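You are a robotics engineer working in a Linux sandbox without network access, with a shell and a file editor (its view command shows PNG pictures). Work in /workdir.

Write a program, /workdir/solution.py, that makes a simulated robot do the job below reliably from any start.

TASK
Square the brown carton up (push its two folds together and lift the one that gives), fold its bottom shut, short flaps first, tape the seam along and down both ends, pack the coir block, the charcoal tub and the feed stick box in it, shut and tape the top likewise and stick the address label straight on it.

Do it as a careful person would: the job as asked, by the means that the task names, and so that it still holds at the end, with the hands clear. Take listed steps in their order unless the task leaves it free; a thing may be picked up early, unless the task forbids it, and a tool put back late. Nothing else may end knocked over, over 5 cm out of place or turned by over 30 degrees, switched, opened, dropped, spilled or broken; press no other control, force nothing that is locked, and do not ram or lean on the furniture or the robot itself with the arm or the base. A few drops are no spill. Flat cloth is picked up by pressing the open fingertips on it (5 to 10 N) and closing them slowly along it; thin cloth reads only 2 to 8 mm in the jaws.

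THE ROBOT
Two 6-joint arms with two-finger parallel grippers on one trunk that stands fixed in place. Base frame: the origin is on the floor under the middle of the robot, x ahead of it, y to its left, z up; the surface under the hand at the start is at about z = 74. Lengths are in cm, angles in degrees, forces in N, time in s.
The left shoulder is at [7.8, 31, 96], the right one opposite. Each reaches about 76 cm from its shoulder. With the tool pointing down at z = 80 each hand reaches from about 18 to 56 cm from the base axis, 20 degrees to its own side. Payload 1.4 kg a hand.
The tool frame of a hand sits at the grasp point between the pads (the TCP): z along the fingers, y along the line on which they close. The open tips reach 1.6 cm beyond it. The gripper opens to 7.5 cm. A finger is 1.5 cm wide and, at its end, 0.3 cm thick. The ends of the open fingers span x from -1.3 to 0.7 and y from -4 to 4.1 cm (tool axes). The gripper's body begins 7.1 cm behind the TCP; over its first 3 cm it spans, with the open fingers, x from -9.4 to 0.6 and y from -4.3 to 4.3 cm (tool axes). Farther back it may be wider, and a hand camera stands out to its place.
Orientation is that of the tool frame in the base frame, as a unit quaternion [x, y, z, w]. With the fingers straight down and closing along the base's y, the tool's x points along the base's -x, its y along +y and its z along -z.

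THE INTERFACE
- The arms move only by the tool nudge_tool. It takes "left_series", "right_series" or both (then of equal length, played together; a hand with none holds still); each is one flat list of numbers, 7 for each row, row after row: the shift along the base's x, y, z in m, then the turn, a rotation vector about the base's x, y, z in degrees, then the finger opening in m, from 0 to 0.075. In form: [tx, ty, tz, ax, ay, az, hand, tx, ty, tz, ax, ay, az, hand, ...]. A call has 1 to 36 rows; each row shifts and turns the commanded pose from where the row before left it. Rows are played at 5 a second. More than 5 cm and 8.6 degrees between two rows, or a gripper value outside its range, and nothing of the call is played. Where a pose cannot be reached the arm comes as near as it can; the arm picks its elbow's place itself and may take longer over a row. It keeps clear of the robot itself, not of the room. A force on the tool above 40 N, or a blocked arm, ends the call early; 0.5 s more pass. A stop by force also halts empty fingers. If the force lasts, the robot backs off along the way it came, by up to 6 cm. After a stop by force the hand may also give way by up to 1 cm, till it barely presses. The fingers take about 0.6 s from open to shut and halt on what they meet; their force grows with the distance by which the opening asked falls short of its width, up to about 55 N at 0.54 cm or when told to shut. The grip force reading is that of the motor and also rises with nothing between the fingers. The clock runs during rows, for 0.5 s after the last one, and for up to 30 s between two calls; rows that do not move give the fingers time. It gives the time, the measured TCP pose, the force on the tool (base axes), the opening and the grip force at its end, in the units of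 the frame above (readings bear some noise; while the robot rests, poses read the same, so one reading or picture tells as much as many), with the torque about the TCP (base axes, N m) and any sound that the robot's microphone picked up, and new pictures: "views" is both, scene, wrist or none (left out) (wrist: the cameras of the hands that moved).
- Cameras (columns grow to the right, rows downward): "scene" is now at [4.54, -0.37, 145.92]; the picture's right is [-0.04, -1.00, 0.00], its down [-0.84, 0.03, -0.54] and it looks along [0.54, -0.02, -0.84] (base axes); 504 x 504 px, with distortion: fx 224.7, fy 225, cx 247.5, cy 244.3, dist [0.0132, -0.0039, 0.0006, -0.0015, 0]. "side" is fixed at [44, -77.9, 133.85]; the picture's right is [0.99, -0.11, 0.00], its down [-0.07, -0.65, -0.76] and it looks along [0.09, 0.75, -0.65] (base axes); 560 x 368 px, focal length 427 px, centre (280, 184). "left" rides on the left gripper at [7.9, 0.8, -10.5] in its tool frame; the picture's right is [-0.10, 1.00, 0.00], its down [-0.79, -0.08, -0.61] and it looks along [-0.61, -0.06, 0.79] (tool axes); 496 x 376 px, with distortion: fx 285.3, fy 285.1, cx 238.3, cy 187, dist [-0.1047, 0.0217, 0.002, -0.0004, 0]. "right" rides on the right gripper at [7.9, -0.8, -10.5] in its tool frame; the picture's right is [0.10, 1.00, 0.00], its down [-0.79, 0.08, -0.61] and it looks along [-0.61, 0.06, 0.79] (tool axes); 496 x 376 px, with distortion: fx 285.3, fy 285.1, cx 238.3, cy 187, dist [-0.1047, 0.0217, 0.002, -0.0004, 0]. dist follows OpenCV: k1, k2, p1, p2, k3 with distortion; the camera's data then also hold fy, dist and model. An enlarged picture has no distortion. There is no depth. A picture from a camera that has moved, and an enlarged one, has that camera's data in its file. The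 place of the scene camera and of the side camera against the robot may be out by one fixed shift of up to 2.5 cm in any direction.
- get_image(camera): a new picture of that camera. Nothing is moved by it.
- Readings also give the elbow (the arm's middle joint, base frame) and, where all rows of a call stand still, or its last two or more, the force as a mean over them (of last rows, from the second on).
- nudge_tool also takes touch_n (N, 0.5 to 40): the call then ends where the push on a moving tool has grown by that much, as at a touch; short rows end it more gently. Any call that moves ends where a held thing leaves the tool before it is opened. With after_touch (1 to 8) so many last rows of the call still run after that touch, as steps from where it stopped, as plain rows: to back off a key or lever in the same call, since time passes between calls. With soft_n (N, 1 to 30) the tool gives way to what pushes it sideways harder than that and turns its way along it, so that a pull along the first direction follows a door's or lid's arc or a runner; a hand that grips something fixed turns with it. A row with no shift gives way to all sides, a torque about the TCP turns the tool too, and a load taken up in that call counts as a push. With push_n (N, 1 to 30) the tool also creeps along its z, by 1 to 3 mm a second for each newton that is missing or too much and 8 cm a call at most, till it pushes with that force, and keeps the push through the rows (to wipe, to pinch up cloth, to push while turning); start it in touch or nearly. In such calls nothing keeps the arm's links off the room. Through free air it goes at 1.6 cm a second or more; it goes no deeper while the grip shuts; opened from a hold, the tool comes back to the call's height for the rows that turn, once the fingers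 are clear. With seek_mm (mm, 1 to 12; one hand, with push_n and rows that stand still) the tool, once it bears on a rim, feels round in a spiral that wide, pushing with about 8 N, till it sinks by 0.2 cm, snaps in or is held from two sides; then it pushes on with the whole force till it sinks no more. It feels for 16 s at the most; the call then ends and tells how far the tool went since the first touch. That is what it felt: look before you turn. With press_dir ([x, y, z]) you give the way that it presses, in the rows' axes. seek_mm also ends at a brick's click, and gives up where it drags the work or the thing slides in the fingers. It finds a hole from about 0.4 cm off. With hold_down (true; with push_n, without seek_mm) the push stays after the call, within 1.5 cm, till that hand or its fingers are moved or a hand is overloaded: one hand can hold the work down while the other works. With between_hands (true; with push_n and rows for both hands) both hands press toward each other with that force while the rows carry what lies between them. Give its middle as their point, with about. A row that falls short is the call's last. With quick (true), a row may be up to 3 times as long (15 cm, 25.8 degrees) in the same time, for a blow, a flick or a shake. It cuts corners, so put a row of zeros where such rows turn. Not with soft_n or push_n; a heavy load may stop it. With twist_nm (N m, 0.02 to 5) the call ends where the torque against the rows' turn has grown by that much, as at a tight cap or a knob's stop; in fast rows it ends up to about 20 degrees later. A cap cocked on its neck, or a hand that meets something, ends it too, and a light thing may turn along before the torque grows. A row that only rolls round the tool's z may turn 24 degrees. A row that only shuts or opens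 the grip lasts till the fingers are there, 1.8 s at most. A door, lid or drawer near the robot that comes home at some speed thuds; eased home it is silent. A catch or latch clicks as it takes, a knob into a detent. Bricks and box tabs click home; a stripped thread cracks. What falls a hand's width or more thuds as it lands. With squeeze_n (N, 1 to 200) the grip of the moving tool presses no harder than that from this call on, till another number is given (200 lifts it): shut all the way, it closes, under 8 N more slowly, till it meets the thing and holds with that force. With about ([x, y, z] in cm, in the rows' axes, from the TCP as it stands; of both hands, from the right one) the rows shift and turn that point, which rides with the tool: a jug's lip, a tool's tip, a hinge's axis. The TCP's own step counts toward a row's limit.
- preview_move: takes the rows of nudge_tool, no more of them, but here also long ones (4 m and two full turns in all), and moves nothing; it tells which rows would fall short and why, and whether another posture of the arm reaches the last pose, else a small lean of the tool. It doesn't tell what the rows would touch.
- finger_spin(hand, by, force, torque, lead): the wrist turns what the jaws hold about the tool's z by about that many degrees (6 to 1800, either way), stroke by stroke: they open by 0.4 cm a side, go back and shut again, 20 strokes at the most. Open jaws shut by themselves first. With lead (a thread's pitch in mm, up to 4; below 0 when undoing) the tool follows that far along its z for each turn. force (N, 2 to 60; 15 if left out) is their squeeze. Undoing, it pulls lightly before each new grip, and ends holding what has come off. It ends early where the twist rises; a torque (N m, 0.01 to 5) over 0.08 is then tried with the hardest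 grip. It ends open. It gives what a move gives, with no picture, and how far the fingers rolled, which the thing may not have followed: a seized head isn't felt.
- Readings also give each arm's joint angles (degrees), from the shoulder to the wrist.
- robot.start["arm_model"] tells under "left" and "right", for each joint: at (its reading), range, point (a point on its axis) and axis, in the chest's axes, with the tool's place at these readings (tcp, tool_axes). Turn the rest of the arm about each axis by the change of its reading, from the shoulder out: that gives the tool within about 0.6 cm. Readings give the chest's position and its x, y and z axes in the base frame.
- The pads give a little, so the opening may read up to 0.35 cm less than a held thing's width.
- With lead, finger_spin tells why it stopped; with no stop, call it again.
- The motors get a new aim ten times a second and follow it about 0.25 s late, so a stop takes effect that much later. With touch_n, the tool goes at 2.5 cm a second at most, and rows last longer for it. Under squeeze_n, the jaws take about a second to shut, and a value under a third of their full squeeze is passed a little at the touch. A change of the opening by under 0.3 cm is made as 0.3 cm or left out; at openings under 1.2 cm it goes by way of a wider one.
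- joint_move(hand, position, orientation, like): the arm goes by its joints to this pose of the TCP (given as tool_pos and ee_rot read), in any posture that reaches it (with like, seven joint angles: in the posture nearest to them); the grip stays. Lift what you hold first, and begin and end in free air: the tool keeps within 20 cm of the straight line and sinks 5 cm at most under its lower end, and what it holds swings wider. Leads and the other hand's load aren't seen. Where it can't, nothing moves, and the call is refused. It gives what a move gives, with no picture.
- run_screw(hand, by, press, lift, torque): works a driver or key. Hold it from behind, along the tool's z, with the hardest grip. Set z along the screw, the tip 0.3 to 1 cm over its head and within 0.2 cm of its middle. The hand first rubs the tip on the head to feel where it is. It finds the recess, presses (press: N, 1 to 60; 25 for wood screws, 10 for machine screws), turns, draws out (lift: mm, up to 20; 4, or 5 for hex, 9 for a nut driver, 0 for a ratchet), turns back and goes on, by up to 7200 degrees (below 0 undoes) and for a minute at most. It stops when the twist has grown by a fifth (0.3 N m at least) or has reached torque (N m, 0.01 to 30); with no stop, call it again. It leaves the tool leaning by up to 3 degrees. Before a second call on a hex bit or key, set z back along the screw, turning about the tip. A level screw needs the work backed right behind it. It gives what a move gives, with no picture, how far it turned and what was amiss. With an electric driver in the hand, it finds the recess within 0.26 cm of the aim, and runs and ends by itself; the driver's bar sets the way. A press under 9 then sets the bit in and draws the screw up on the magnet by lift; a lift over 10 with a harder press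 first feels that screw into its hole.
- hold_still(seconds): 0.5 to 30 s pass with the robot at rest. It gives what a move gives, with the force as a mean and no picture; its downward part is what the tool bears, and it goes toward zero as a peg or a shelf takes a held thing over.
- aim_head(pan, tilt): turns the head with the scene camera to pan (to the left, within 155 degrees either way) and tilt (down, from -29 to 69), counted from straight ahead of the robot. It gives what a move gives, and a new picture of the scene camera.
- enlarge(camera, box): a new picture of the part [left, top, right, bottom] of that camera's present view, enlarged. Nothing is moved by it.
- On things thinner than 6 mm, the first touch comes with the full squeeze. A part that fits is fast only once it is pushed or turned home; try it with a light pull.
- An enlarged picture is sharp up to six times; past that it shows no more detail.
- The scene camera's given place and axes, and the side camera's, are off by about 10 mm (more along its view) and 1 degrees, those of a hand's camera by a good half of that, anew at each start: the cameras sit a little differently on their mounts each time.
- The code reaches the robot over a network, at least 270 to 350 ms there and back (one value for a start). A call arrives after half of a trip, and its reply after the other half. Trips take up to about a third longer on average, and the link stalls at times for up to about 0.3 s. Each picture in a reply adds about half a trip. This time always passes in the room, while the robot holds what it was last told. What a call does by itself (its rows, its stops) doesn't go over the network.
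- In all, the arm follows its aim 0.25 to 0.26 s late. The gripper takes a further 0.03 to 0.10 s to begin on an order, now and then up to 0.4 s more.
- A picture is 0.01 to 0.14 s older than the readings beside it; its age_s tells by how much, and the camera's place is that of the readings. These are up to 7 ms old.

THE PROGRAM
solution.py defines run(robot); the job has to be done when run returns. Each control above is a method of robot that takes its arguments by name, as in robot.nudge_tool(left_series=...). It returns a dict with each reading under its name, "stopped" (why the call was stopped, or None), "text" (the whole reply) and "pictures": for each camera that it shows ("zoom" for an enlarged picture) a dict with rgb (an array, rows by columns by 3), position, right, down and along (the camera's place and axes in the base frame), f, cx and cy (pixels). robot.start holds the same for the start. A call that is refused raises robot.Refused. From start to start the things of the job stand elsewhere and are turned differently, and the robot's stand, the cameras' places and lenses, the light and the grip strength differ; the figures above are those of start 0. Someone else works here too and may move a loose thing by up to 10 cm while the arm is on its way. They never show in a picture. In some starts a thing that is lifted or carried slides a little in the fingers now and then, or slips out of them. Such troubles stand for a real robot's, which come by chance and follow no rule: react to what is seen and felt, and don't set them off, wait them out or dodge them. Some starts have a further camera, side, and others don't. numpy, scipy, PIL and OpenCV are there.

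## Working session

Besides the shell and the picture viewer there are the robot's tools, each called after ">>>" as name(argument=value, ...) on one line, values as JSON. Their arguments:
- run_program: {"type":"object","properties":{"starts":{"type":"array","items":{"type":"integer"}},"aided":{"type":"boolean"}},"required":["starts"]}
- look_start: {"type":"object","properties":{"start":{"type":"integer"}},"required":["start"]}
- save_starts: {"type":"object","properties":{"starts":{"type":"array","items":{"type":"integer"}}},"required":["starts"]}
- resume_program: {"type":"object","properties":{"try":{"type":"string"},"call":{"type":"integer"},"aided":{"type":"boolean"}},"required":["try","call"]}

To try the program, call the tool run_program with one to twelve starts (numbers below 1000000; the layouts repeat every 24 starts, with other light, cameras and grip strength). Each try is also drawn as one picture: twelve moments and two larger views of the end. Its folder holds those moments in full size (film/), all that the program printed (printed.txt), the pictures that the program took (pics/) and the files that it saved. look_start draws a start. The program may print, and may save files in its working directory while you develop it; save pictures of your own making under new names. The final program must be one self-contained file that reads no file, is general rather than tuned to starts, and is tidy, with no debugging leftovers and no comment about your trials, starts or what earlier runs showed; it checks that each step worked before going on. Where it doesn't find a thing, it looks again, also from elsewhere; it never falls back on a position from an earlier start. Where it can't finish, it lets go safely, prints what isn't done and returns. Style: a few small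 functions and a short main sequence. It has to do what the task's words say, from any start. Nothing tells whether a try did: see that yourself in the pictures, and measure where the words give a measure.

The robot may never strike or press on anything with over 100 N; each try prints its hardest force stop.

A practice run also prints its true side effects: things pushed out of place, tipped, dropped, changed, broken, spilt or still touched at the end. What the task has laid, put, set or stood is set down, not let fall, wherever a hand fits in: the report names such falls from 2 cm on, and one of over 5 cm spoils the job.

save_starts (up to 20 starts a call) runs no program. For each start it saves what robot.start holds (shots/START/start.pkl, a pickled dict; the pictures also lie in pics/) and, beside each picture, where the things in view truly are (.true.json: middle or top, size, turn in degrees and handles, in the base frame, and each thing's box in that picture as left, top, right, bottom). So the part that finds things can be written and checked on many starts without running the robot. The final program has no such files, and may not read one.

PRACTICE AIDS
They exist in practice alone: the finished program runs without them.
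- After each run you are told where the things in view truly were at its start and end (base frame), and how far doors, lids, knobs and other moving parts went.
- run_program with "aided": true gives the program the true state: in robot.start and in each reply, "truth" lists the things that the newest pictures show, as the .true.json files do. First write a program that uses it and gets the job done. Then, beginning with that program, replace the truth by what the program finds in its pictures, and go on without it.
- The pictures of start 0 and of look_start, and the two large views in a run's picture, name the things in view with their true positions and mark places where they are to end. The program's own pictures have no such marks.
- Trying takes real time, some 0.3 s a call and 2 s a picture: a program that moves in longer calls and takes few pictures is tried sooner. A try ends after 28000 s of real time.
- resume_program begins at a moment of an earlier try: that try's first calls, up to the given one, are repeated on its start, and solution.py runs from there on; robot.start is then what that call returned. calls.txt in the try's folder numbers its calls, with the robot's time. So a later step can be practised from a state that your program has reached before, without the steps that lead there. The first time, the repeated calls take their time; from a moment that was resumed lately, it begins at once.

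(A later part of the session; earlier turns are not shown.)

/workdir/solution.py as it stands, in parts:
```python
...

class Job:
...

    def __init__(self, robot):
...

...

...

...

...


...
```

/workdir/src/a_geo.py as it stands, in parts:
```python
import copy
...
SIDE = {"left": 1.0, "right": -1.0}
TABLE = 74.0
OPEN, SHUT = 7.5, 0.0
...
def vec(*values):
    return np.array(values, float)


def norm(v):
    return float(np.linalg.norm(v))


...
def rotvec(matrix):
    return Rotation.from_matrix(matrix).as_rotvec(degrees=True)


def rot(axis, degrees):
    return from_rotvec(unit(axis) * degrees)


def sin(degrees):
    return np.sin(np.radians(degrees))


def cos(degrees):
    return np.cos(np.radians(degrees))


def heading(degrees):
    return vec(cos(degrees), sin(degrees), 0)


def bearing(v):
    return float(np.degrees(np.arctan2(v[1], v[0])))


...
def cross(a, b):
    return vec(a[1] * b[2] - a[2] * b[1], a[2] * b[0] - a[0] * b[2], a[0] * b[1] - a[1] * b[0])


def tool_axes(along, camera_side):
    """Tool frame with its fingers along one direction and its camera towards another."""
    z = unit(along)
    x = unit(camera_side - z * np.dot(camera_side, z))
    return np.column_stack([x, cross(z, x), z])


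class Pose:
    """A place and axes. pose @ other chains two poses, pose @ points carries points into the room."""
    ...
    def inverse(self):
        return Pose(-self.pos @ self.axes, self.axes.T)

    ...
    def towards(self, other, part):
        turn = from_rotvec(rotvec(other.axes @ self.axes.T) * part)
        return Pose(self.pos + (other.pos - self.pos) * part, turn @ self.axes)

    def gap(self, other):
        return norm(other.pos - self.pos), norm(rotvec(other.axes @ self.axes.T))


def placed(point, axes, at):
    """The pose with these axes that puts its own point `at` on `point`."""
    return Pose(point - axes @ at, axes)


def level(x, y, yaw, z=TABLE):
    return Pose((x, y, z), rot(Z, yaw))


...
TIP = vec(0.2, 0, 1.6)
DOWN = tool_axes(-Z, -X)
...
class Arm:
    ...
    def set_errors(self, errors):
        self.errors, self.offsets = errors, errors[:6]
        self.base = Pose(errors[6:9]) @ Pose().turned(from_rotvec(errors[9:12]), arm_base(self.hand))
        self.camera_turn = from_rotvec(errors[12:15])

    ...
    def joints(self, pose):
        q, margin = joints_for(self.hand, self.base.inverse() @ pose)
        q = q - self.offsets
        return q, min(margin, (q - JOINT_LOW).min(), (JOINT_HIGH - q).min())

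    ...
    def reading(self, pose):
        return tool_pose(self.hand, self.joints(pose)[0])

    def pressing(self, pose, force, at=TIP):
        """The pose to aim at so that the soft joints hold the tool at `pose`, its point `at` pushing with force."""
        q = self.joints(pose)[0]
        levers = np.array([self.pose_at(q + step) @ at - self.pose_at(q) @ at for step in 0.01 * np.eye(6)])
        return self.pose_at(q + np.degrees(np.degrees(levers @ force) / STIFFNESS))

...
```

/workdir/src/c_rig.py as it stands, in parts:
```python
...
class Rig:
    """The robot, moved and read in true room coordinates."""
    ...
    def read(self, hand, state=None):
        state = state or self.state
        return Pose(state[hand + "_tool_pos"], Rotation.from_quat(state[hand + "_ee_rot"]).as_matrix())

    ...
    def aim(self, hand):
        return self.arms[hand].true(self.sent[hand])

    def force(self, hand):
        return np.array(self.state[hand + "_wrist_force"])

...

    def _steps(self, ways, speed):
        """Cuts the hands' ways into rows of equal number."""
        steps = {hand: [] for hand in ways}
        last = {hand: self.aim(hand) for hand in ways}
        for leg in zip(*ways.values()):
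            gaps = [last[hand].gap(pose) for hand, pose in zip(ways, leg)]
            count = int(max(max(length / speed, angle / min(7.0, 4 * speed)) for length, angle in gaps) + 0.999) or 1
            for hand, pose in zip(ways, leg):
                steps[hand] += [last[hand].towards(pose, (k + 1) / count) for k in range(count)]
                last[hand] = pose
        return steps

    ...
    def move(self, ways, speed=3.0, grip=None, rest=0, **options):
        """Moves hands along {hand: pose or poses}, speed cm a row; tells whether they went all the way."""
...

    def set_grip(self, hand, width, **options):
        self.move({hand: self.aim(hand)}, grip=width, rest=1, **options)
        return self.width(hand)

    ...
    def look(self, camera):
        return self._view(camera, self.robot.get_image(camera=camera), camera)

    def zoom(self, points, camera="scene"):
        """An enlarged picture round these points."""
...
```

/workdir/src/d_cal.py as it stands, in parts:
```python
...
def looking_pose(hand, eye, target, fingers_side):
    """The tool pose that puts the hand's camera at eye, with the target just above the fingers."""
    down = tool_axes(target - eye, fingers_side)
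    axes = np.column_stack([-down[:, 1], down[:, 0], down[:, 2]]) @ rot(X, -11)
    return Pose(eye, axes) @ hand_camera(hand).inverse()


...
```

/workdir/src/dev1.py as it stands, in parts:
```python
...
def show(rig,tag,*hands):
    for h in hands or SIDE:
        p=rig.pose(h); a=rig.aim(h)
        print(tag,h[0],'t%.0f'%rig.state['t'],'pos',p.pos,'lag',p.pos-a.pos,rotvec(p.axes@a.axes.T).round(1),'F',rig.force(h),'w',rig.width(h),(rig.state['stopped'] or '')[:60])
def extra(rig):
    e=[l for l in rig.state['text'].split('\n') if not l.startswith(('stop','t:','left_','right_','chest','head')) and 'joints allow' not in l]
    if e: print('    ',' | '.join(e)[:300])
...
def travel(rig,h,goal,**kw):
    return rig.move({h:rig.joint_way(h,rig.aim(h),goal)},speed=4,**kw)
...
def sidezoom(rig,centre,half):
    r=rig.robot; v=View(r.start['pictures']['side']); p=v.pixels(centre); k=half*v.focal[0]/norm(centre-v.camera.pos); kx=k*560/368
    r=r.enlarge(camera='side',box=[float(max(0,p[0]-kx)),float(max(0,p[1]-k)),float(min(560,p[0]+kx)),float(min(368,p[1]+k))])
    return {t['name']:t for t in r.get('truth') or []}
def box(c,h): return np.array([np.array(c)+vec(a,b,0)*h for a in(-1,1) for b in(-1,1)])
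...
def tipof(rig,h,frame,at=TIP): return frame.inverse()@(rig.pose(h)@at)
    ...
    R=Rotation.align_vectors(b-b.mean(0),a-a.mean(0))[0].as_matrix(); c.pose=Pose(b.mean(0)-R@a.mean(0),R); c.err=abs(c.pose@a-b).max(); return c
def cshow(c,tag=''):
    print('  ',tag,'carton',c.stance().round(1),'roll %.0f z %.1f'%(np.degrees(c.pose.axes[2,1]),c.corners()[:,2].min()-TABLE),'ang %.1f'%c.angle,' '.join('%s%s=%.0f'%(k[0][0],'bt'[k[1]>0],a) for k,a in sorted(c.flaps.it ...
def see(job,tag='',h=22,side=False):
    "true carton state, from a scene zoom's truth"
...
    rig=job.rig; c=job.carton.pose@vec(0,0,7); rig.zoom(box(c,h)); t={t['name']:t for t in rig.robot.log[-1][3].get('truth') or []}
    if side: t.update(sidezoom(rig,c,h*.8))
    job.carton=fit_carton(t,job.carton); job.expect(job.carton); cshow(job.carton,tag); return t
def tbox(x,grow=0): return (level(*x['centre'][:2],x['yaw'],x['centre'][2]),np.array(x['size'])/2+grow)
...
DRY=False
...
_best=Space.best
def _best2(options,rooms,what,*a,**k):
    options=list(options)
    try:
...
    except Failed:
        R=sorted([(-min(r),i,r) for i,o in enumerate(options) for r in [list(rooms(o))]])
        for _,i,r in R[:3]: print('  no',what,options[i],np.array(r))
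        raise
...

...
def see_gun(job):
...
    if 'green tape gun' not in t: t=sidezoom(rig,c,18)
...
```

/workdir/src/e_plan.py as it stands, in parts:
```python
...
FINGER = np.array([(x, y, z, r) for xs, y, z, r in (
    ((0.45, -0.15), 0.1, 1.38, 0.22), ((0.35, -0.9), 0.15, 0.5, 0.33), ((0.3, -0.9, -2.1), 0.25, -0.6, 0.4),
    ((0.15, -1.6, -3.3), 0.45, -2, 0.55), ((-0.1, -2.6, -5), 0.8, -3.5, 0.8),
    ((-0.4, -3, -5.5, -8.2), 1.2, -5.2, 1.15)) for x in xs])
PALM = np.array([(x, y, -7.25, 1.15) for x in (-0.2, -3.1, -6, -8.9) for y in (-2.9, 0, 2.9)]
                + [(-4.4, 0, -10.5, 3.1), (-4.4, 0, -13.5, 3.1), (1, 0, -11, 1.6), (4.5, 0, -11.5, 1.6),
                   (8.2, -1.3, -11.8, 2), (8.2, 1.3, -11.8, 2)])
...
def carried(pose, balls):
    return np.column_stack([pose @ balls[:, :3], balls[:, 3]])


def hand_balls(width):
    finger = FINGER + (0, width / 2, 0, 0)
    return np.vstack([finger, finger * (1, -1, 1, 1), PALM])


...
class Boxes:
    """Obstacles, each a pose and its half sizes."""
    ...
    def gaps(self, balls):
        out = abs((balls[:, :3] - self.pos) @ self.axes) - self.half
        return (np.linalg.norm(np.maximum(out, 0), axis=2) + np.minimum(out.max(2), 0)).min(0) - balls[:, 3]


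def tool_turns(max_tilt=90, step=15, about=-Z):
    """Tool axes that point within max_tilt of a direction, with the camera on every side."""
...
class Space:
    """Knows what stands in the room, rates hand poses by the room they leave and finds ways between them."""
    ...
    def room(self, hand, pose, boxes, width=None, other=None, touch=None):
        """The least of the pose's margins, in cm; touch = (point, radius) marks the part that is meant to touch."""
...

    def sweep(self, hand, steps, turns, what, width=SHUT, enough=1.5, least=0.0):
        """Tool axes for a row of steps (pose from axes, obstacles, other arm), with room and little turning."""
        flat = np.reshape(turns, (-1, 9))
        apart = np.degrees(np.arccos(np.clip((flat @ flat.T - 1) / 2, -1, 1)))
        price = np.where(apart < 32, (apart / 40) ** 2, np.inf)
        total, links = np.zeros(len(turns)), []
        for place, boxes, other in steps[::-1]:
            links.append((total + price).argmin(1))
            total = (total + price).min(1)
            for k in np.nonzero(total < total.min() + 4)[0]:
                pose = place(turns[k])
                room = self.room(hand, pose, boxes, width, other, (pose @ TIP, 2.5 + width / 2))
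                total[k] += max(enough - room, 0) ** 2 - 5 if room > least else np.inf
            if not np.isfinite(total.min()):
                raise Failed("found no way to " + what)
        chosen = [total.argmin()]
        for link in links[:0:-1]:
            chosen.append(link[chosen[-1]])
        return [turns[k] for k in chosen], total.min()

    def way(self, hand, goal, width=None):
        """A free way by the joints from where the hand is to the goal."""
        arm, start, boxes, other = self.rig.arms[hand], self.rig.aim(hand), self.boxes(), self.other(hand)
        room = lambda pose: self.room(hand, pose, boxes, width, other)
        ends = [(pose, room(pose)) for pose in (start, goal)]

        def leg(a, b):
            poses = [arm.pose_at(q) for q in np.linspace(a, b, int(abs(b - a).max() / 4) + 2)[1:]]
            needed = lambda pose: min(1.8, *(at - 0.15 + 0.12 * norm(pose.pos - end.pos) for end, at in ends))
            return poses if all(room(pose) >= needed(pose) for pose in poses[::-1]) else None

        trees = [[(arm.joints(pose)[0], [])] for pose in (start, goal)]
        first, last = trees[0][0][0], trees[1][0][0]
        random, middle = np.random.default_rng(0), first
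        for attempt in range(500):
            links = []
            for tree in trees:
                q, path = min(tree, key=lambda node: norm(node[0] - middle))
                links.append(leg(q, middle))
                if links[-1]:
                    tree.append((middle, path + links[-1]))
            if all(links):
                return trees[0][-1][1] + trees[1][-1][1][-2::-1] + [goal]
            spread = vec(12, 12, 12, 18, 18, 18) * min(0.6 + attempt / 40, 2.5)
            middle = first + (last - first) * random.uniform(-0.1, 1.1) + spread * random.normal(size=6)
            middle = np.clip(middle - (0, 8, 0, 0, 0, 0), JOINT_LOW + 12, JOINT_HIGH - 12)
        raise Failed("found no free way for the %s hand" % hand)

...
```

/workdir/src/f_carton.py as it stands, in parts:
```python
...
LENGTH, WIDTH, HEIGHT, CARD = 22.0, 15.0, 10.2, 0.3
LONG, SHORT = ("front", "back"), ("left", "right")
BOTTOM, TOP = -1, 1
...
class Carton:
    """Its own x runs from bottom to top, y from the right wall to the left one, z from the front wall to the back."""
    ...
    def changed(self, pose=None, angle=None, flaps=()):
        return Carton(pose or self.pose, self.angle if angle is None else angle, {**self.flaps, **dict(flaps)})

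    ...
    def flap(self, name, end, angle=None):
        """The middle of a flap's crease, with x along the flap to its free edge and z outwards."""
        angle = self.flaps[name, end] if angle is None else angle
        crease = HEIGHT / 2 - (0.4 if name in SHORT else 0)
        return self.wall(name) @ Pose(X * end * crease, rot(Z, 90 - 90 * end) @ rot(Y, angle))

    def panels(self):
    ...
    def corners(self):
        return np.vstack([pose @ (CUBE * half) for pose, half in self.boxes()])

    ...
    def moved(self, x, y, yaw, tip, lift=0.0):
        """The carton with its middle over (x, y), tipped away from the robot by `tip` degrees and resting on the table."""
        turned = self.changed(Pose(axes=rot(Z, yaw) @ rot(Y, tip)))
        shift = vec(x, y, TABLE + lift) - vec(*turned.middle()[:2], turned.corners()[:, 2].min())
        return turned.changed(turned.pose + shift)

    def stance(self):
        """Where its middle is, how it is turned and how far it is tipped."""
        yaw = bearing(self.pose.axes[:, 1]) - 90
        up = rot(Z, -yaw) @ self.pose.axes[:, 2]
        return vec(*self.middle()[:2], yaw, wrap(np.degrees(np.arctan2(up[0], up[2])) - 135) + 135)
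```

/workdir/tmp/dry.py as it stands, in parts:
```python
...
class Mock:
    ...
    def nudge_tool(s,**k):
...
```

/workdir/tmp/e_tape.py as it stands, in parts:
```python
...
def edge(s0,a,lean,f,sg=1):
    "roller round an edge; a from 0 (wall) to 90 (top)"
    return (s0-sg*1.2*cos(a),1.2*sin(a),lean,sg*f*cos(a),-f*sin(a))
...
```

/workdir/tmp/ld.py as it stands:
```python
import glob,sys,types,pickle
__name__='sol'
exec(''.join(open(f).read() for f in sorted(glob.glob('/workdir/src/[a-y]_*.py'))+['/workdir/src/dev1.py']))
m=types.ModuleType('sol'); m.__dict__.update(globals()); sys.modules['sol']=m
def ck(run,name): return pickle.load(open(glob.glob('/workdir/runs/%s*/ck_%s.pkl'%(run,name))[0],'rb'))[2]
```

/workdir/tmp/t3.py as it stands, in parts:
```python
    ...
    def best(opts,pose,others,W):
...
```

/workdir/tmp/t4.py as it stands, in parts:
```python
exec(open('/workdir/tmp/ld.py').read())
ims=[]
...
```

```bash
cd /workdir && cp tmp/e.py tmp/e_tape.py && cat > src/g_job.py <<'EOF'


# ---------------------------------------------------------------- the job's state

PARK = {hand: Pose((24, 42 * side, 99), DOWN) for hand, side in SIDE.items()}


def other_hand(hand):
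    return "left" if hand == "right" else "right"


def touching(point, axes, normal, width=SHUT):
    """The pose with these axes whose fingertips just touch the plane through a point."""
    pose = placed(point, axes, TIP)
    balls = carried(pose, hand_balls(width)[:2 * len(FINGER)])
    return pose - normal * ((balls[:, :3] - point) @ normal - balls[:, 3]).min()


def drawn_back(pose, distance):
    return pose @ Pose(-Z * distance)


class Job:
    """The robot and what it knows of the things."""

    def __init__(self, robot):
        self.rig = Rig(robot)
        self.space = Space(self.rig)

    def expect(self, carton):
        self.carton = carton
        self.space.things["carton"] = carton.boxes()

    def around(self, carton, without=(), more=()):
        """The obstacles, with the carton as given."""
        return self.space.boxes(["carton"], carton.boxes(without) + list(more))

    def park(self, *hands):
        for hand in hands or SIDE:
            if self.rig.aim(hand).gap(PARK[hand])[0] > 3:
                self.space.travel(hand, PARK[hand])

    def press(self, hand, pose, force, at=TIP):
        return self.rig.arms[hand].pressing(pose, force, at)
EOF
cat > src/i_turn.py <<'EOF'


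# ---------------------------------------------------------------- turning the carton over

def flap_grip(carton, flap, depth, along, skew, side):
    """The tool pose that pinches a flap at this depth from its crease, coming in its plane at a skew."""
    return carton.flap(*flap) @ Pose((depth, along, CARD / 2), tool_axes(-heading(skew), side * heading(skew + 90)))


def stand_up(job, flap, goal):
    """Raises the lying carton by its upper long flap until it stands on its far end at goal (x, y, yaw)."""
    rig, space, carton = job.rig, job.space, job.carton
    start = carton.stance()
    lying = 180 * round(start[3] / 180)
    far = ((carton.corners() - carton.middle()) @ heading(start[2])).max()

    def pivoted(tip, lift, bend):
        middle = vec(*goal[:2], 0) + heading(goal[2]) * (7.8 * sin(tip) - far * cos(tip) - 7.8)
        return vec(*middle[:2], goal[2], lying + tip, lift, bend)
    path = [carton.moved(*state[:5]).changed(flaps={flap: state[5]}) for state in (
        *np.linspace(vec(*start, 0, -25), pivoted(62, 0.7, -12), 8),
        pivoted(70, 0.3, -13), pivoted(80, 0, -13), pivoted(90, 0.1, -14), pivoted(90, 0, -4))]
    keys = [(path[k], job.around(path[k])) for k in (11, 0, 4, 7)]
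    grip = lambda state, o: flap_grip(state, flap, 5.6, *o[1:])
    entry = lambda o: Pose(grip(carton, o).pos, grip(path[0], o).axes)

    def rooms(o):
        yield space.room(o[0], drawn_back(entry(o), 6), space.boxes(), 5)
        yield space.room(o[0], drawn_back(grip(path[-1], o), 5), keys[0][1], 3)
        for state, boxes in keys:
            yield space.room(o[0], grip(state, o), boxes, 0.3, touch=(grip(state, o).pos, 7))
    options = product(SIDE, range(-8, 9, 4), range(-70, 71, 10), (1, -1))
    choice = space.best(options, rooms, "stand the carton up", lambda o: abs(o[1]) / 10 + abs(o[2]) / 100)
    hand = choice[0]
    job.park(other_hand(hand))
    space.travel(hand, drawn_back(entry(choice), 6), width=5)
    rig.move({hand: entry(choice)}, speed=1.5, rest=1)
    rig.move({hand: grip(path[0], choice)}, speed=0.5, grip=SHUT, rest=2)
    rig.move({hand: [grip(state, choice) for state in path[1:8]]}, speed=1.5)
    rig.move({hand: [grip(state, choice) for state in path[8:]]}, speed=0.8, rest=2)
    rig.set_grip(hand, 3)
    rig.move({hand: drawn_back(grip(path[-1], choice), 5)}, speed=1.5)
    job.expect(path[-1])
    see_carton(job)


def lay_over(job, goal):
    """Clamps the carton by its end walls and lays it on its side at goal (x, y, yaw), its open top to the robot."""
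    rig, space, carton = job.rig, job.space, job.carton
    start = carton.stance()
    at = lambda part, lift=1.2: carton.moved(*(start + (vec(*goal, 180) - start) * part), lift)
    keys = [(state, job.around(state)) for state in (at(0, 0), at(1, 0), at(0.33), at(0.66))]

    def left(state, o, gap=0):
        wall = state.wall("left")
        out, side = wall.axes[:, 2], wall.axes @ heading(o[1])
        return touching(wall @ vec(0.8, 0, CARD + gap), tool_axes(-out * cos(o[0]) - side * sin(o[0]), side * o[2]), out, 7)

    def right(state, axes, gap=0):
        wall = state.wall("right")
        return touching(wall @ vec(0.8, 0, CARD + gap), rot(Z, state.stance()[2]) @ axes, wall.axes[:, 2])

    def rooms(hand, grip, width):
        return lambda o: (space.room(hand, grip(state, o), boxes, width, touch=(grip(state, o) @ TIP, 6))
                          for state, boxes in keys)
    line = space.best(product((10, 20, 30, 40), range(0, 360, 15), (1, -1)), rooms("left", left, 7),
                      "clamp the carton", lambda o: o[0] / 100)
    pivot = space.best(tool_turns(75, 15, Y), rooms("right", right, SHUT), "clamp the carton",
                       lambda axes: 2 - 2 * axes[1, 2])

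    def clamp(states, force, gap=0, **options):
        inward = [-state.wall("left").axes[:, 2] * force for state in states]
        rig.move({"left": [job.press("left", left(s, line, gap), f) for s, f in zip(states, inward)],
                  "right": [job.press("right", right(s, pivot, gap), -f) for s, f in zip(states, inward)]}, **options)
    space.travel("left", left(carton, line, 2), width=7)
    space.travel("right", right(carton, pivot, 2), width=SHUT)
    clamp([carton], 0, speed=0.6)
    clamp([carton], 9, speed=0.6, rest=1)
    clamp([at(part) for part in np.linspace(0, 1, 15)] + [at(1, -0.2)], 9, speed=1.2, rest=1)
    clamp([at(1, 0)], 0, speed=0.6)
    clamp([at(1, 0)], 0, 2.5, speed=1)
    job.expect(at(1, 0))
    see_carton(job)
EOF
cat > src/j_flaps.py <<'EOF'


# ---------------------------------------------------------------- folding the flaps

def crease(job, flap):
    """Pinches one flap and bends it inwards as far as the hand can follow."""
    rig, space, carton = job.rig, job.space, job.carton
    long, start = flap[0] in LONG, carton.flaps[flap]
    angles = (82, 78, 74, 70) if long else (55, 50, 45, 40)
    alongs, skews = ((9.5, 8, 5, 0), range(-90, 91, 10)) if long else ((4, 2, 0, -2), range(-40, 41, 10))
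    at = lambda angle: carton.changed(flaps={flap: angle})
    grip = lambda o, angle: flap_grip(at(angle), flap, 6, o[2] * np.sign(o[3]), *o[3:])
    others = job.around(carton, without=[flap])

    def rooms(o):
        for angle, width in ((o[1], 0.3), (start, 0.3), (0.52 * o[1], 2)):
            yield space.room(o[0], grip(o, angle), others, width, touch=(grip(o, angle).pos, 2.5))
        yield Boxes([carton.panels()[flap]]).gaps(carried(grip(o, start), PALM)).min()
        for angle in (start, 0.52 * o[1]):
            yield space.room(o[0], drawn_back(grip(o, angle), 4.5), others, 3) + 0.5
    choice = space.best(product(SIDE, angles, alongs, skews, (1, -1)), rooms, "fold a flap",
                        lambda o: (angles[0] - o[1]) / 20 + abs(o[3]) / 150, enough=1.5)
    hand, most = choice[:2]
    job.park(other_hand(hand))
    space.travel(hand, drawn_back(grip(choice, start), 4.5), width=3)
    rig.move({hand: grip(choice, start)}, speed=1.5)
    rig.set_grip(hand, SHUT)
    rig.move({hand: [grip(choice, angle) for angle in np.linspace(start, most, 9)[1:]]}, speed=1.2, rest=2)
    rig.move({hand: [grip(choice, angle) for angle in np.linspace(most, 0.52 * most, 4)[1:]]}, speed=1.2)
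    rig.set_grip(hand, 2)
    rig.move({hand: drawn_back(grip(choice, 0.52 * most), 4.5)}, speed=1.5)
    job.expect(at(0.5 * most))
    see_carton(job)


def blend(keys, turns, value):
    k = min(max(np.searchsorted(keys, value) - 1, 0), len(keys) - 2)
    part = np.clip((value - keys[k]) / (keys[k + 1] - keys[k]), 0, 1)
    return Pose(axes=turns[k]).towards(Pose(axes=turns[k + 1]), part).axes


def tuck_short_flaps(job, end):
    """Pushes both short flaps well down into the carton, so that they spring back to about level."""
    rig, space, carton = job.rig, job.space, job.carton
    at = lambda angle: carton.changed(flaps={(wall, end): angle for wall in SHORT})
    tip = lambda hand, angle, axes, gap=0: placed(carton.flap(hand, end, angle) @ vec(6.3, 0, CARD + 0.25 + gap), axes, TIP)
    start = min(carton.flaps[wall, end] for wall in SHORT)
    keys, turns = np.linspace(start, 150, 6), {}
    for hand in SIDE:
        fence = Pose(carton.middle(), carton.pose.axes) @ Pose(-Y * SIDE[hand] * 10), vec(30, 10, 15)
        steps = [(partial(tip, hand, angle), job.around(at(angle), more=[fence]), None) for angle in keys]
        turns[hand] = space.sweep(hand, steps, tool_turns(60, 12), "push a short flap down")[0]
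    pose = lambda hand, angle, gap=0: tip(hand, angle, blend(keys, turns[hand], angle), gap)
    for hand in SIDE:
        space.travel(hand, pose(hand, start, 2), width=SHUT)
    rig.move({hand: [pose(hand, angle) for angle in np.linspace(start, 162, 20)] for hand in SIDE}, speed=0.8, rest=3)
    rig.move({hand: [pose(hand, angle) for angle in np.linspace(162, 55, 9)] for hand in SIDE}, speed=1.5)
    job.expect(at(88))
    see_carton(job)
EOF
cat > src/k_tape.py <<'EOF'


# ---------------------------------------------------------------- the tape gun

ROLL, ROLLER, GUN_WEIGHT, GUN_MIDDLE = vec(3.75, 0.95, 2.9), vec(13.3, -5, 3), 4.5, vec(2.5, 0, 2.7)
GUN_BALLS = np.array([(*(ROLL + 2.9 * heading(a)), 2.9) for a in range(0, 360, 45)]
                     + [(x, -1.7, 3, 1.6) for x in (-14, -11.5, -9, -6.5, -4)]
                     + [(14.2, -5.1, z, 1.25) for z in (1.2, 3, 4.6)] + [(12.5, -3, z, 0.8) for z in (0.8, 3, 5)])
GUN_BOXES = ([(Pose(ROLL, rot(Z, a)), vec(5, 2.1, 2.9)) for a in (0, 45, 90, 135)]
             + [(Pose((-8.75, -1.7, 3)), vec(6.55, 1.1, 1.6)), (Pose((13.5, -4.3, 2.9)), vec(2, 2, 2.9))])


def gun_grip(tilt, along, side):
    """The tool pose on the gun's handle; side is 1 with the hand's camera towards the roll, else -1."""
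    return Pose((along, -1.7, 2.6), tool_axes(vec(sin(tilt), 0, -cos(tilt)), X * side))


TAPING_GRIP = gun_grip(10, -4.8, 1)


def expect_gun(job, pose):
    job.gun = pose
    job.space.things["gun"] = [(pose @ box, half) for box, half in GUN_BOXES]


def grip_rooms(job, gun, grip):
    """The margins of the open right hand on the lying gun and above it."""
    boxes = job.space.boxes(["gun"], [(gun @ box, half) for box, half in GUN_BOXES[:4]])
    yield job.space.room("right", gun @ grip, boxes, 5) + 1
    yield job.space.room("right", gun @ grip + Z * 8, boxes, 5)
    yield job.space.boxes(["gun", "table"]).gaps(carried(gun, GUN_BALLS)).min() - 2


def take_gun(job, grip):
    rig, space = job.rig, job.space
    space.travel("right", job.gun @ grip + Z * 8, width=5)
    rig.move({"right": job.gun @ grip}, speed=1.5, rest=1)
    rig.set_grip("right", SHUT)
    job.gun_grip = grip
    del space.things["gun"]
    space.loads["right"] = carried(grip.inverse(), GUN_BALLS)
    rig.move({"right": rig.aim("right") + Z * 4}, speed=1.5)


def leave_gun(job, place):
    rig, space = job.rig, job.space
    space.travel("right", place @ job.gun_grip + Z * 4, speed=3)
    rig.move({"right": place @ job.gun_grip + Z * 0.2}, speed=0.7, rest=2)
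    rig.set_grip("right", 5)
    rig.move({"right": place @ job.gun_grip + Z * 8}, speed=2)
    space.loads["right"] = np.zeros((0, 4))
    expect_gun(job, place)
    see_gun(job)


def move_gun(job, places):
    """Carries the gun to the first of these places that can be reached."""
    grips = [gun_grip(tilt, along, -1) for along in (-5, -6.5) for tilt in range(10, 51, 10)]
    options = list(product(range(len(places)), range(len(grips))))
    place, grip = job.space.best(options, lambda o: chain(grip_rooms(job, job.gun, grips[o[1]]),
                                                          grip_rooms(job, places[o[0]], grips[o[1]])),
                                 "move the tape gun", lambda o: o[0] / 50 + o[1] / 20, enough=1.5)
    take_gun(job, grips[grip])
    leave_gun(job, places[place])


def lay_gun_ready(job):
    """Turns the gun on the table so that the hand can take it the way round that taping needs."""
    roll = job.gun @ ROLL
    places = [placed(vec(x, y, roll[2]), rot(Z, yaw), ROLL) for yaw in (50, 60, 70)
              for x in np.arange(job.edge + 15, roll[0] + 1, 3) for y in roll[1] + vec(-3, 0, 3, 6)]
    places = [place for place in places if min(grip_rooms(job, place, TAPING_GRIP)) > 1.5]
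    move_gun(job, sorted(places, key=lambda place: norm(place @ ROLL - (48, -52, 77)) + bearing(place.axes[:, 0]) / 5))


# ---------------------------------------------------------------- taping

def seam_frame(carton, end):
    """The middle of the shut end's outer face, with y along the seam to the left and z up."""
    middle = carton.middle() + carton.pose.axes[:, 0] * end * (HEIGHT / 2 + CARD)
    return level(*middle[:2], carton.stance()[2], middle[2])


def gun_pose(job, seam, along, height, lean):
    """The tool pose that puts the roller there, the handle leaning ahead of it."""
    down, ahead = seam.axes @ vec(0, -sin(lean), -cos(lean)), seam.axes @ vec(0, cos(lean), -sin(lean))
    return placed(seam @ vec(0, along, height), np.column_stack([down, -ahead, cross(ahead, down)]), ROLLER) @ job.gun_grip


def roll_along(job, seam, points, speed=0.8):
    """Leads the roller through points: along, height, lean, and its push along and upwards."""
    held = job.gun_grip.inverse()
    poses = [job.press("right", job.press("right", gun_pose(job, seam, *point[:3]), Z * GUN_WEIGHT, held @ GUN_MIDDLE),
                       seam.axes @ vec(0, *point[3:]), held @ ROLLER) for point in points]
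    return job.rig.move({"right": poses}, speed=speed, rest=2)


def round_edge(side, angle, lean, force):
    """The roller on an end's edge, from the wall at angle 0 to the top at 90."""
    return side * (11.3 + 1.2 * cos(angle)), 1.2 * sin(angle), lean, -side * force * cos(angle), -force * sin(angle)


FIRST_HALF = [(-14, -5.5, -25, 0, 0), (-12.5, -5.5, -25, 5, 0), (-12.5, -3, -25, 5, 0),
              *[round_edge(-1, a, -20 + a / 6, 5 + a / 18) for a in (0, 30, 60, 90)],
              (-8, 1.2, 0, 0, -10), (0, 1.2, 0, 0, -10)]
SECOND_HALF = [(4, 1.2, 20, 1, -10), (9, 1.2, 42, 1, -8),
               *[round_edge(1, a, 45, 5 + a / 45) for a in (90, 60, 30, 0)], (12.5, -5.5, 45, -5, 0)]


def hold_flaps(job, seam, end):
    """The open left hand presses both long flaps shut ahead of the gun."""
    space, shut = job.space, job.around(job.carton.changed(flaps={(wall, end): 90 for wall in LONG}))
    gun = space.balls("right", gun_pose(job, seam, *FIRST_HALF[-1][:3]))

    def pose(o, height):
        return touching(seam @ vec(0, 8.5, height), seam.axes @ tool_axes(-Z * cos(o[0]) - Y * sin(o[0]), Y * o[1]), Z, OPEN)

    def rooms(o):
        yield space.room("left", pose(o, 0), shut, OPEN, gun, (pose(o, 0) @ TIP, 6))
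        yield space.room("left", pose(o, 6.5), space.boxes(), OPEN)
    choice = space.best(product(range(10, 70, 5), (1, -1)), rooms, "hold the flaps", lambda o: abs(o[0] - 35) / 30)
    space.travel("left", pose(choice, 6.5), width=OPEN)
    job.rig.move({"left": [job.press("left", pose(choice, height), -Z * 22 * max(0, 1 - height / 4.5))
                           for height in range(5, -1, -1)]}, speed=0.6, rest=3)
    job.expect(job.carton.changed(flaps={(wall, end): 90 for wall in LONG}))
    return pose(choice, 0)


def hold_carton(job, seam):
    """The left fingertips press on the far flap, clear of the gun's way over the last edge."""
    space, boxes = job.space, job.space.boxes()
    gun = np.vstack([space.balls("right", gun_pose(job, seam, *point[:3]))
                     for point in (FIRST_HALF[-1], *SECOND_HALF[:2], SECOND_HALF[-2], SECOND_HALF[-1])])
    turns = [axes for axes in tool_turns(72, 12) if axes[:, 2] @ seam.axes[:, 0] < 0.1]
    pose = lambda o: touching(seam @ vec(5.6, o[1], 0), o[0], Z)
    choice = space.best(product(turns, (2, 7)), lambda o: [space.room("left", pose(o), boxes, SHUT, gun, (pose(o) @ TIP, 6))],
                        "hold the carton", lambda o: 2 + 2 * o[0][2, 2], enough=1.5)
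    space.travel("left", pose(choice) + Z * 2.5, width=SHUT)
    job.rig.move({"left": [pose(choice), job.press("left", pose(choice), -Z * 16)]}, speed=0.6, rest=2)
    return pose(choice)


def lift_off(job, pose):
    job.rig.move({"left": [pose, pose + Z * 3]}, speed=1)
EOF
sed -i 's/^import copy$/import copy\nfrom functools import partial\nfrom itertools import chain, product\n/' src/a_geo.py
python3 - <<'EOF'
import re
s=open('/workdir/src/dev1.py').read()
s=s.replace("PARK={h:Pose((24,42*SIDE[h],99),DOWN) for h in SIDE}\n","")
s=s.replace("class Job:\n    def __init__(s,robot): s.rig=Rig(robot)\n","")
s=s.replace('''    "true carton state, from a scene zoom's truth"\n''','''    "true carton state, from a scene zoom's truth"\n    if DRY: return {}\n''')
s=s.replace("job.space.things['carton']=job.carton.boxes(); cshow(job.carton,tag)","job.expect(job.carton); cshow(job.carton,tag)")
s=re.sub(r"def cshow.*\n.*\n",'''def cshow(c,tag=''):
    print('  ',tag,'carton',c.stance().round(1),'roll %.0f z %.1f'%(np.degrees(c.pose.axes[2,1]),c.corners()[:,2].min()-TABLE),'ang %.1f'%c.angle,' '.join('%s%s=%.0f'%(k[0][0],'bt'[k[1]>0],a) for k,a in sorted(c.flaps.items(),key=lambda i:i[0][::-1]) if abs(a)>1.5))
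''',s)
s=s.replace("    try: return _best(options,rooms,what,*a,**k)\n","""    try:
        t0=time.time(); o=_best(options,rooms,what,*a,**k)
        print('   >',what,[(x[:,2].round(1),x[:,0].round(1)) if getattr(x,'shape',0)==(3,3) else x for x in (o if isinstance(o,tuple) else [o])],'room %.1f'%min(rooms(o)),'%.0fs'%(time.time()-t0)); return o
""")
s+='''
def see_carton(job): see(job,side=True)
def see_gun(job):
    if DRY: return
    rig=job.rig; c=job.gun.pos; rig.zoom(box(c,20)); t={t['name']:t for t in rig.robot.log[-1][3].get('truth') or []}
    if 'green tape gun' not in t: t=sidezoom(rig,c,18)
    if 'green tape gun' in t: x=t['green tape gun']; print('  gun want',job.gun.pos,round(bearing(job.gun.axes[:,0])),'is',x['centre'],x['yaw'],x.get('tilt')); expect_gun(job,level(*x['centre'][:2],x['yaw']))
'''
open('/workdir/src/dev1.py','w').write(s)
EOF
cat > tmp/e.py <<'EOF'
def init(job):
    job.edge=29; job.space.things.pop('green tape gun'); expect_gun(job,level(46.9,-49,5)); job.home=job.gun; job.place=vec(43,-20,30)
def up(job): stand_up(job,('back',BOTTOM),job.place)
def pre(job): crease(job,('left',BOTTOM)); crease(job,('right',BOTTOM))
def shorts(job): tuck_short_flaps(job,BOTTOM)
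def longs(job): crease(job,('front',BOTTOM)); crease(job,('back',BOTTOM))
def gunturn(job): job.park('left'); lay_gun_ready(job)
def gs(job,tag):
    rig=job.rig; F=job.seam; g=F.inverse()@rig.pose('right')@job.gun_grip.inverse()
    print(tag,'roller',g@ROLLER,'lean %.0f'%np.degrees(np.arctan2(-g.axes[1,0],-g.axes[2,0])),'F',(rig.force('right')@F.axes).round(0),'L',tipof(rig,'left',F),(rig.force('left')@F.axes).round(0),(rig.state['stopped'] or '')[:50]); extra(rig)
def gunpick(job,end=BOTTOM):
    take_gun(job,TAPING_GRIP); see(job); job.seam=F=seam_frame(job.carton,end); job.space.travel('right',gun_pose(job,F,-16,-5,-22)); gs(job,'ready')
def first(job,end=BOTTOM):
    F=job.seam; job.held=hold_flaps(job,F,end); gs(job,'held'); see(job); job.seam=F=seam_frame(job.carton,end) if not DRY else F
    roll_along(job,F,FIRST_HALF); gs(job,'half'); see(job)
def hold2(job):
    lift_off(job,job.held); job.held=hold_carton(job,job.seam); gs(job,'hold2'); see(job,side=True)
def second(job):
    F=job.seam
    for a,b in((0,3),(3,6),(6,7)): roll_along(job,F,SECOND_HALF[a:b],.6); gs(job,'second'); see(job)
def cut(job):
    F=job.seam
    for l in(35,25,15): roll_along(job,F,[(12.5,-5.5,l,-5,0)]); gs(job,'cut')
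    roll_along(job,F,[(15,-5.5,20,0,0),(16,3,20,0,0),(0,6,0,0,0)],1.5); gs(job,'off'); lift_off(job,job.held); see(job)
    job.space.travel('left',looking_pose('left',F@vec(0,32,6),F@vec(0,11,-2),-Z)); job.rig.look('left')
EOF
./m init,up,pre,shorts,longs,gunturn,gunpick,first,hold2,second,cut 033 square +v 2>&1 | grep -v "^ready\|^held\|^half\|^cut\|^second" | cut -c1-220
```

```text
-- init done, call 70, t 194
   > stand the carton up ['left', -4, -50, -1] room 1.2 0s
-- up done, call 79, t 218
   > fold a flap ['right', 50, 2, -10, -1] room 1.6 0s
   > fold a flap ['right', 50, 4, 10, 1] room 1.6 0s
-- pre done, call 95, t 243
Traceback (most recent call last):
  File "solution.py", line 1291, in run
    step(job); job.rig.robot=None
    ~~~~^^^^^
  File "solution.py", line 1243, in shorts
    def shorts(job): tuck_short_flaps(job,BOTTOM)
                     ~~~~~~~~~~~~~~~~^^^^^^^^^^^^
  File "solution.py", line 966, in tuck_short_flaps
    turns[hand] = space.sweep(hand, steps, tool_turns(60, 12), "push a short flap down")[0]
                  ~~~~~~~~~~~^^^^^^^^^^^^^^^^^^^^^^^^^^^^^^^^^^^^^^^^^^^^^^^^^^^^^^^^^^^
  File "solution.py", line 672, in sweep
    raise Failed("found no way to " + what)
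sol.Failed: found no way to push a short flap down


resume 033_start0 call 70
```

```bash
cd /workdir && cat > tmp/t3.py <<'EOF'
exec(open('/workdir/tmp/ld.py').read())
import multiprocessing as mp, itertools
job=ck('033','square'); S=job.space; rig=job.rig
for a in rig.arms.values(): a.set_errors(np.zeros(15))
S.things={'table':S.things['table']}
TT=tool_turns(72,12)
def ev(a):
    x,y,yaw,end,hand=a
    c=Carton(Pose(),90)
    if end==TOP: c=c.changed(flaps={(w,BOTTOM):90 for w in LONG+SHORT})
    carton=c.moved(x,y,yaw,90 if end==BOTTOM else 270)
    at = lambda angle: carton.changed(flaps={(wall, end): angle for wall in SHORT})
    tip = lambda hand, angle, axes, gap=0: placed(carton.flap(hand, end, angle) @ vec(6.3, 0, CARD + 0.25 + gap), axes, TIP)
    out=[]
    for ang in(20,50,90,150):
        fence = Pose(carton.middle(), carton.pose.axes) @ Pose(-Y * SIDE[hand] * 10), vec(30, 10, 15); B=job.around(at(ang),more=[fence]); top=-1
        for t in TT:
            p=tip(hand,ang,t)
            if rig.arms[hand].joints(p)[1]/5>top: top=max(top,S.room(hand,p,B,0,None,(p@TIP,2.5)))
            if top>1.5: break
        out.append(min(top,1.5))
    return out
xs=(38,42,46,50); ys=(-26,-19); yaws=(-10,0,10,20,30)
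A=list(itertools.product(xs,ys,yaws,(BOTTOM,TOP),SIDE))
sys.modules["sol"].ev=ev
with mp.get_context('fork').Pool() as P: R=dict(zip(A,P.map(ev,A)))
for e in(BOTTOM,TOP):
  for x in xs:
    for y in ys:
        print(e,x,y,' | '.join('  '.join('%4.1f@%d'%(min(R[x,y,w,e,h]),np.argmin(R[x,y,w,e,h])) for h in SIDE) for w in yaws))
EOF
time python3 tmp/t3.py
```

```text
-1 38 -26 -0.1@3   0.4@3 | -0.0@3   0.4@3 |  0.0@3   0.2@3 | -0.0@3  -0.0@3 | -0.0@3  -0.0@3
-1 38 -19  0.2@3   0.4@3 |  0.4@3   0.4@3 |  0.4@3   0.3@3 |  0.3@3   0.3@3 |  0.4@3  -0.0@3
-1 42 -26 -0.0@3   0.4@3 | -0.0@3   0.4@3 | -0.0@3   0.2@3 | -0.1@3  -0.0@3 | -0.0@3  -0.0@3
-1 42 -19  0.2@3   0.4@3 |  0.4@3   0.4@3 |  0.4@3   0.3@3 |  0.3@3   0.3@3 |  0.4@3  -0.0@3
-1 46 -26 -0.0@3   0.4@3 | -0.0@3   0.4@3 | -0.0@3   0.2@3 | -0.0@3  -0.0@3 | -0.0@3  -0.0@3
-1 46 -19 -0.0@3   0.4@3 |  0.2@3   0.4@3 |  0.2@3   0.3@3 |  0.3@3   0.3@3 |  0.2@3  -0.0@3
-1 50 -26 -0.0@3   0.4@3 | -0.0@3   0.4@3 | -0.0@3   0.2@3 | -0.0@3  -0.0@3 | -0.1@3  -0.0@3
-1 50 -19 -0.0@3   0.4@3 | -0.0@3   0.4@3 | -0.0@3   0.2@3 | -0.0@3   0.3@3 | -0.0@3  -0.0@3
1 38 -26 -0.0@3   0.4@3 |  0.4@3   0.4@3 |  0.3@3   0.2@3 |  0.3@3   0.2@3 |  0.2@3   0.1@3
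1 38 -19  0.2@3   0.4@3 |  0.4@3   0.4@3 |  0.4@3   0.3@3 |  0.3@3   0.3@3 |  0.4@3   0.4@3
1 42 -26 -0.0@3   0.4@3 | -0.0@3   0.4@3 | -0.0@3   0.2@3 | -0.1@3   0.2@3 | -0.0@3  -0.0@3
1 42 -19  0.2@3   0.4@3 |  0.4@3   0.4@3 |  0.4@3   0.3@3 |  0.3@3   0.3@3 |  0.4@3   0.4@3
1 46 -26 -0.0@3   0.4@3 | -0.0@3   0.4@3 | -0.0@3   0.2@3 | -0.0@3   0.1@3 | -0.0@3  -0.0@3
1 46 -19  0.1@3   0.4@3 |  0.4@3   0.4@3 |  0.4@3   0.3@3 |  0.3@3   0.3@3 |  0.4@3  -0.1@3
1 50 -26 -0.0@3   0.4@3 | -0.1@3   0.4@3 | -0.0@3   0.2@3 | -0.1@3  -0.0@3 | -0.0@3  -0.0@3
1 50 -19 -0.0@3   0.4@3 | -0.0@3   0.4@3 | -0.0@3   0.3@3 | -0.0@3   0.3@3 |  0.1@3  -0.0@3
real	0m57.935s
user	1m54.370s
sys	0m0.059s
```

```bash
cd /workdir && python3 - <<'EOF'
s=open('src/c_rig.py').read()
a=s.index('    def _steps('); b=s.index('    def set_grip(')
s=s[:a]+'''    def _steps(self, ways, grips, speed):
        """Cuts the hands' ways into rows of equal number, each a pose and an opening."""
        steps = {hand: [] for hand in ways}
        last = {hand: self.aim(hand) for hand in ways}
        for grip, *leg in zip(grips, *ways.values()):
            gaps = [last[hand].gap(pose) for hand, pose in zip(ways, leg)]
            count = int(max(max(length / speed, angle / min(7.0, 4 * speed)) for length, angle in gaps) + 0.999) or 1
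            for hand, pose in zip(ways, leg):
                opening = self.grip[hand] if grip is None else grip
                steps[hand] += [(last[hand].towards(pose, (k + 1) / count), opening) for k in range(count)]
                last[hand] = pose
        return steps

    def _rows(self, hand, steps):
        rows = []
        for pose, self.grip[hand] in steps:
            last, new = self.sent[hand], self.arms[hand].reading(pose)
            rows += [*(new.pos - last.pos) / 100, *rotvec(new.axes @ last.axes.T), self.grip[hand] / 100]
            self.sent[hand] = new
        return [float(value) for value in rows]

    def move(self, ways, speed=3.0, grip=None, rest=0, **options):
        """Moves hands along {hand: pose or poses}, speed cm a row; tells whether they went all the way."""
        ways = {hand: [way] if isinstance(way, Pose) else list(way) for hand, way in ways.items()}
        steps = self._steps(ways, grip if np.ndim(grip) else repeat(grip), speed)
        steps = {hand: rows + rows[-1:] * rest for hand, rows in steps.items()}
        for first in range(0, len(next(iter(steps.values()))), 36):
            series = {hand + "_series": self._rows(hand, rows[first:first + 36]) for hand, rows in steps.items()}
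            self.state = self.robot.nudge_tool(**series, **options)
            if self.state["stopped"] or "out of reach" in self.state["text"]:
                self.sent.update({hand: self.read(hand) for hand in (SIDE if self.state["stopped"] else ways)})
                return False
        return True

'''+s[b:]
open('src/c_rig.py','w').write(s)
s=open('src/a_geo.py').read().replace('chain, product','chain, product, repeat'); open('src/a_geo.py','w').write(s)
s=open('src/j_flaps.py').read()
s=s[:s.index('def blend(')]+'''def push_short_flaps(job, end):
    """Both hands push the short flaps in at once, so that the carton stays where it is."""
    rig, space, carton = job.rig, job.space, job.carton
    at = lambda angle: carton.changed(flaps={(wall, end): angle for wall in SHORT})
    tip = lambda hand, angle, axes, gap=0: placed(carton.flap(hand, end, angle) @ vec(6, 0, CARD + 0.25 + gap), axes, TIP)
    start, turns = min(carton.flaps[wall, end] for wall in SHORT), {}
    for hand in SIDE:
        fence = Pose(carton.middle(), carton.pose.axes) @ Pose(-Y * SIDE[hand] * 9), vec(30, 10, 15)
        keys = [(angle, job.around(at(angle), more=[fence])) for angle in (108, start, 60)]
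        rooms = lambda axes: (space.room(hand, tip(hand, angle, axes), boxes, SHUT,
                                         touch=(tip(hand, angle, axes) @ TIP, 4)) for angle, boxes in keys)
        turns[hand] = space.best(tool_turns(72, 12), rooms, "push a short flap in", lambda axes: 1 + axes[2, 2], 1.5)
    for hand in SIDE:
        space.travel(hand, tip(hand, start, turns[hand], 2), width=SHUT)
    for angles, speed in ((np.linspace(start, 116, 14), 0.8), (np.linspace(116, 40, 6), 1.5)):
        rig.move({hand: [tip(hand, angle, turns[hand]) for angle in angles] for hand in SIDE}, speed=speed, rest=2)
    job.expect(at(62))
    see_carton(job)


def overbend(job, flap, most=153):
    """Squeezes a short flap down against its own wall, so that it springs back to about level."""
    rig, space, carton = job.rig, job.space, job.carton
    up, out = carton.pose.axes[:, 0] * flap[1], carton.wall(flap[0]).axes[:, 2]
    crease_line, depth = carton.flap(*flap), 3.3
    last = depth * sin(180 - most) / cos(180 - most) + CARD / cos(180 - most)

    def grip(o, inward, height, gap=0.0):
        """The pose and opening with the inner fingertip that far from the crease, the outer one by the wall."""
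        _, tilt, lean, side, along = o
        across = cross(up, out)
        axes = rot(across, lean) @ rot(out, tilt) @ tool_axes(-up, across * side)
        width = (inward + CARD + gap) / cos(lean)
        inner = TIP - Y * np.sign(axes[:, 1] @ out) * width / 2
        return placed(crease_line.pos + across * along - out * inward + up * height, axes, inner), width
    way = lambda o: [grip(o, 4.5, 4.5, 0.8), grip(o, 4.5, 0, 0.6), grip(o, 4.5, -depth, 0.3),
                     *[grip(o, inward, -depth) for inward in np.linspace(4.5, last, 5)[1:]]]
    others = job.around(carton, without=[flap, flap[0]])
    rooms = lambda o: (space.room(o[0], pose, others, width) for pose, width in way(o)[::-2])
    choice = space.best(product(SIDE, range(-40, 41, 8), range(0, 26, 5), (1, -1), (-4, -2, 0, 2, 4)), rooms,
                        "overbend a short flap", lambda o: abs(o[1]) / 80 + o[2] / 30 + abs(o[4]) / 10, enough=1.5)
    hand, (poses, widths) = choice[0], zip(*way(choice))
    job.park(other_hand(hand))
    space.travel(hand, poses[0], width=widths[0])
    rig.move({hand: poses}, grip=widths, speed=0.8, rest=3)
    probe(job,hand)
    rig.move({hand: poses[::-1]}, grip=widths[::-1], speed=1.5)
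    job.expect(carton.changed(flaps={flap: 90}))
    see_carton(job)
'''
open('src/j_flaps.py','w').write(s)
s=open('src/e_plan.py').read()
a=s.index('    def sweep('); b=s.index('    def way(')
open('tmp/sweep.txt','w').write(s[a:b]); open('src/e_plan.py','w').write(s[:a]+s[b:])
s=open('tmp/e.py').read()
s=s.replace("def shorts(job): tuck_short_flaps(job,BOTTOM)","def probe(job,h): show(job.rig,'probe',h); see(job,side=True)\ndef shorts(job): push_short_flaps(job,BOTTOM)\ndef overb(job): overbend(job,('left',BOTTOM)); overbend(job,('right',BOTTOM))")
open('tmp/e.py','w').write(s)
EOF
./m init,up,pre,shorts,overb,longs,gunturn,gunpick,first,hold2,second,cut 033 square +v 2>&1 | grep -v "^ready\|^held\|^half\|^cut\|^second\|^probe" | cut -c1-220
```

```text
-- init done, call 70, t 194
   > stand the carton up ['left', -4, -50, -1] room 1.2 0s
-- up done, call 79, t 218
   > fold a flap ['right', 50, 2, -10, -1] room 1.6 0s
   > fold a flap ['right', 50, 4, 10, 1] room 1.6 0s
-- pre done, call 95, t 243
   > push a short flap in [(array([ 0.6, -0.5, -0.7]), array([-0.7,  0.1, -0.7]))] room 1.7 0s
   > push a short flap in [(array([ 0.2,  0.7, -0.7]), array([-0.2, -0.6, -0.7]))] room 0.2 1s
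-- shorts done, call 100, t 259
   > overbend a short flap ['left', -24, 25, 1, 0] room 1.5 0s
   > overbend a short flap ['right', 24, 25, -1, 0] room 1.5 0s
-- overb done, call 108, t 289
   > fold a flap ['left', 78, 9.5, 90, 1] room 1.4 0s
   > fold a flap ['left', 78, 9.5, -90, -1] room 0.9 0s
-- longs done, call 125, t 322
   > move the tape gun [0, 1] room 1.8 0s
-- gunturn done, call 135, t 340
     
-- gunpick done, call 141, t 357
   > hold the flaps [35, 1] room 1.1 0s
     
     
-- first done, call 145, t 375
   > hold the carton [(array([-0.2, -0.8, -0.5]), array([-0.5, -0.4,  0.8])), 7] room 1.5 0s
hold2 roller [-2.03  0.5  -0.98] lean -1 F [-2.  4. -0.] L [ 6.38  8.05 -0.61] [-1. -1. -1.] 
     
-- hold2 done, call 149, t 386
     
     
     
-- second done, call 153, t 399
     
     
     
off roller [ 1.54 -1.03  7.93] lean 3 F [-2.  4. -0.] L [ 6.38  8.05 -0.61] [-1. -1. -1.] 
     
   DRY: limit left [-42.  59. 129. -91.  23. 123.] -5
-- cut done, call 161, t 424

resume 033_start0 call 70
```

```bash
cd /workdir && python3 - <<'EOF'
s=open('tmp/e.py').read()
s=s[:s.index("    job.space.travel('left',looking_pose")]+"    job.park('left'); job.space.travel('right',job.gun@job.gun_grip+Z*10); see(job,side=True)\n"
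open('tmp/e.py','w').write(s)
EOF
./m init,up,pre,shorts,overb,longs,gunturn,gunpick,first,hold2,second,cut 033 square | tail -4
```

```text
-- hold2 done, call 149, t 386
-- second done, call 153, t 399
-- cut done, call 160, t 422
resume 033_start0 call 70
```

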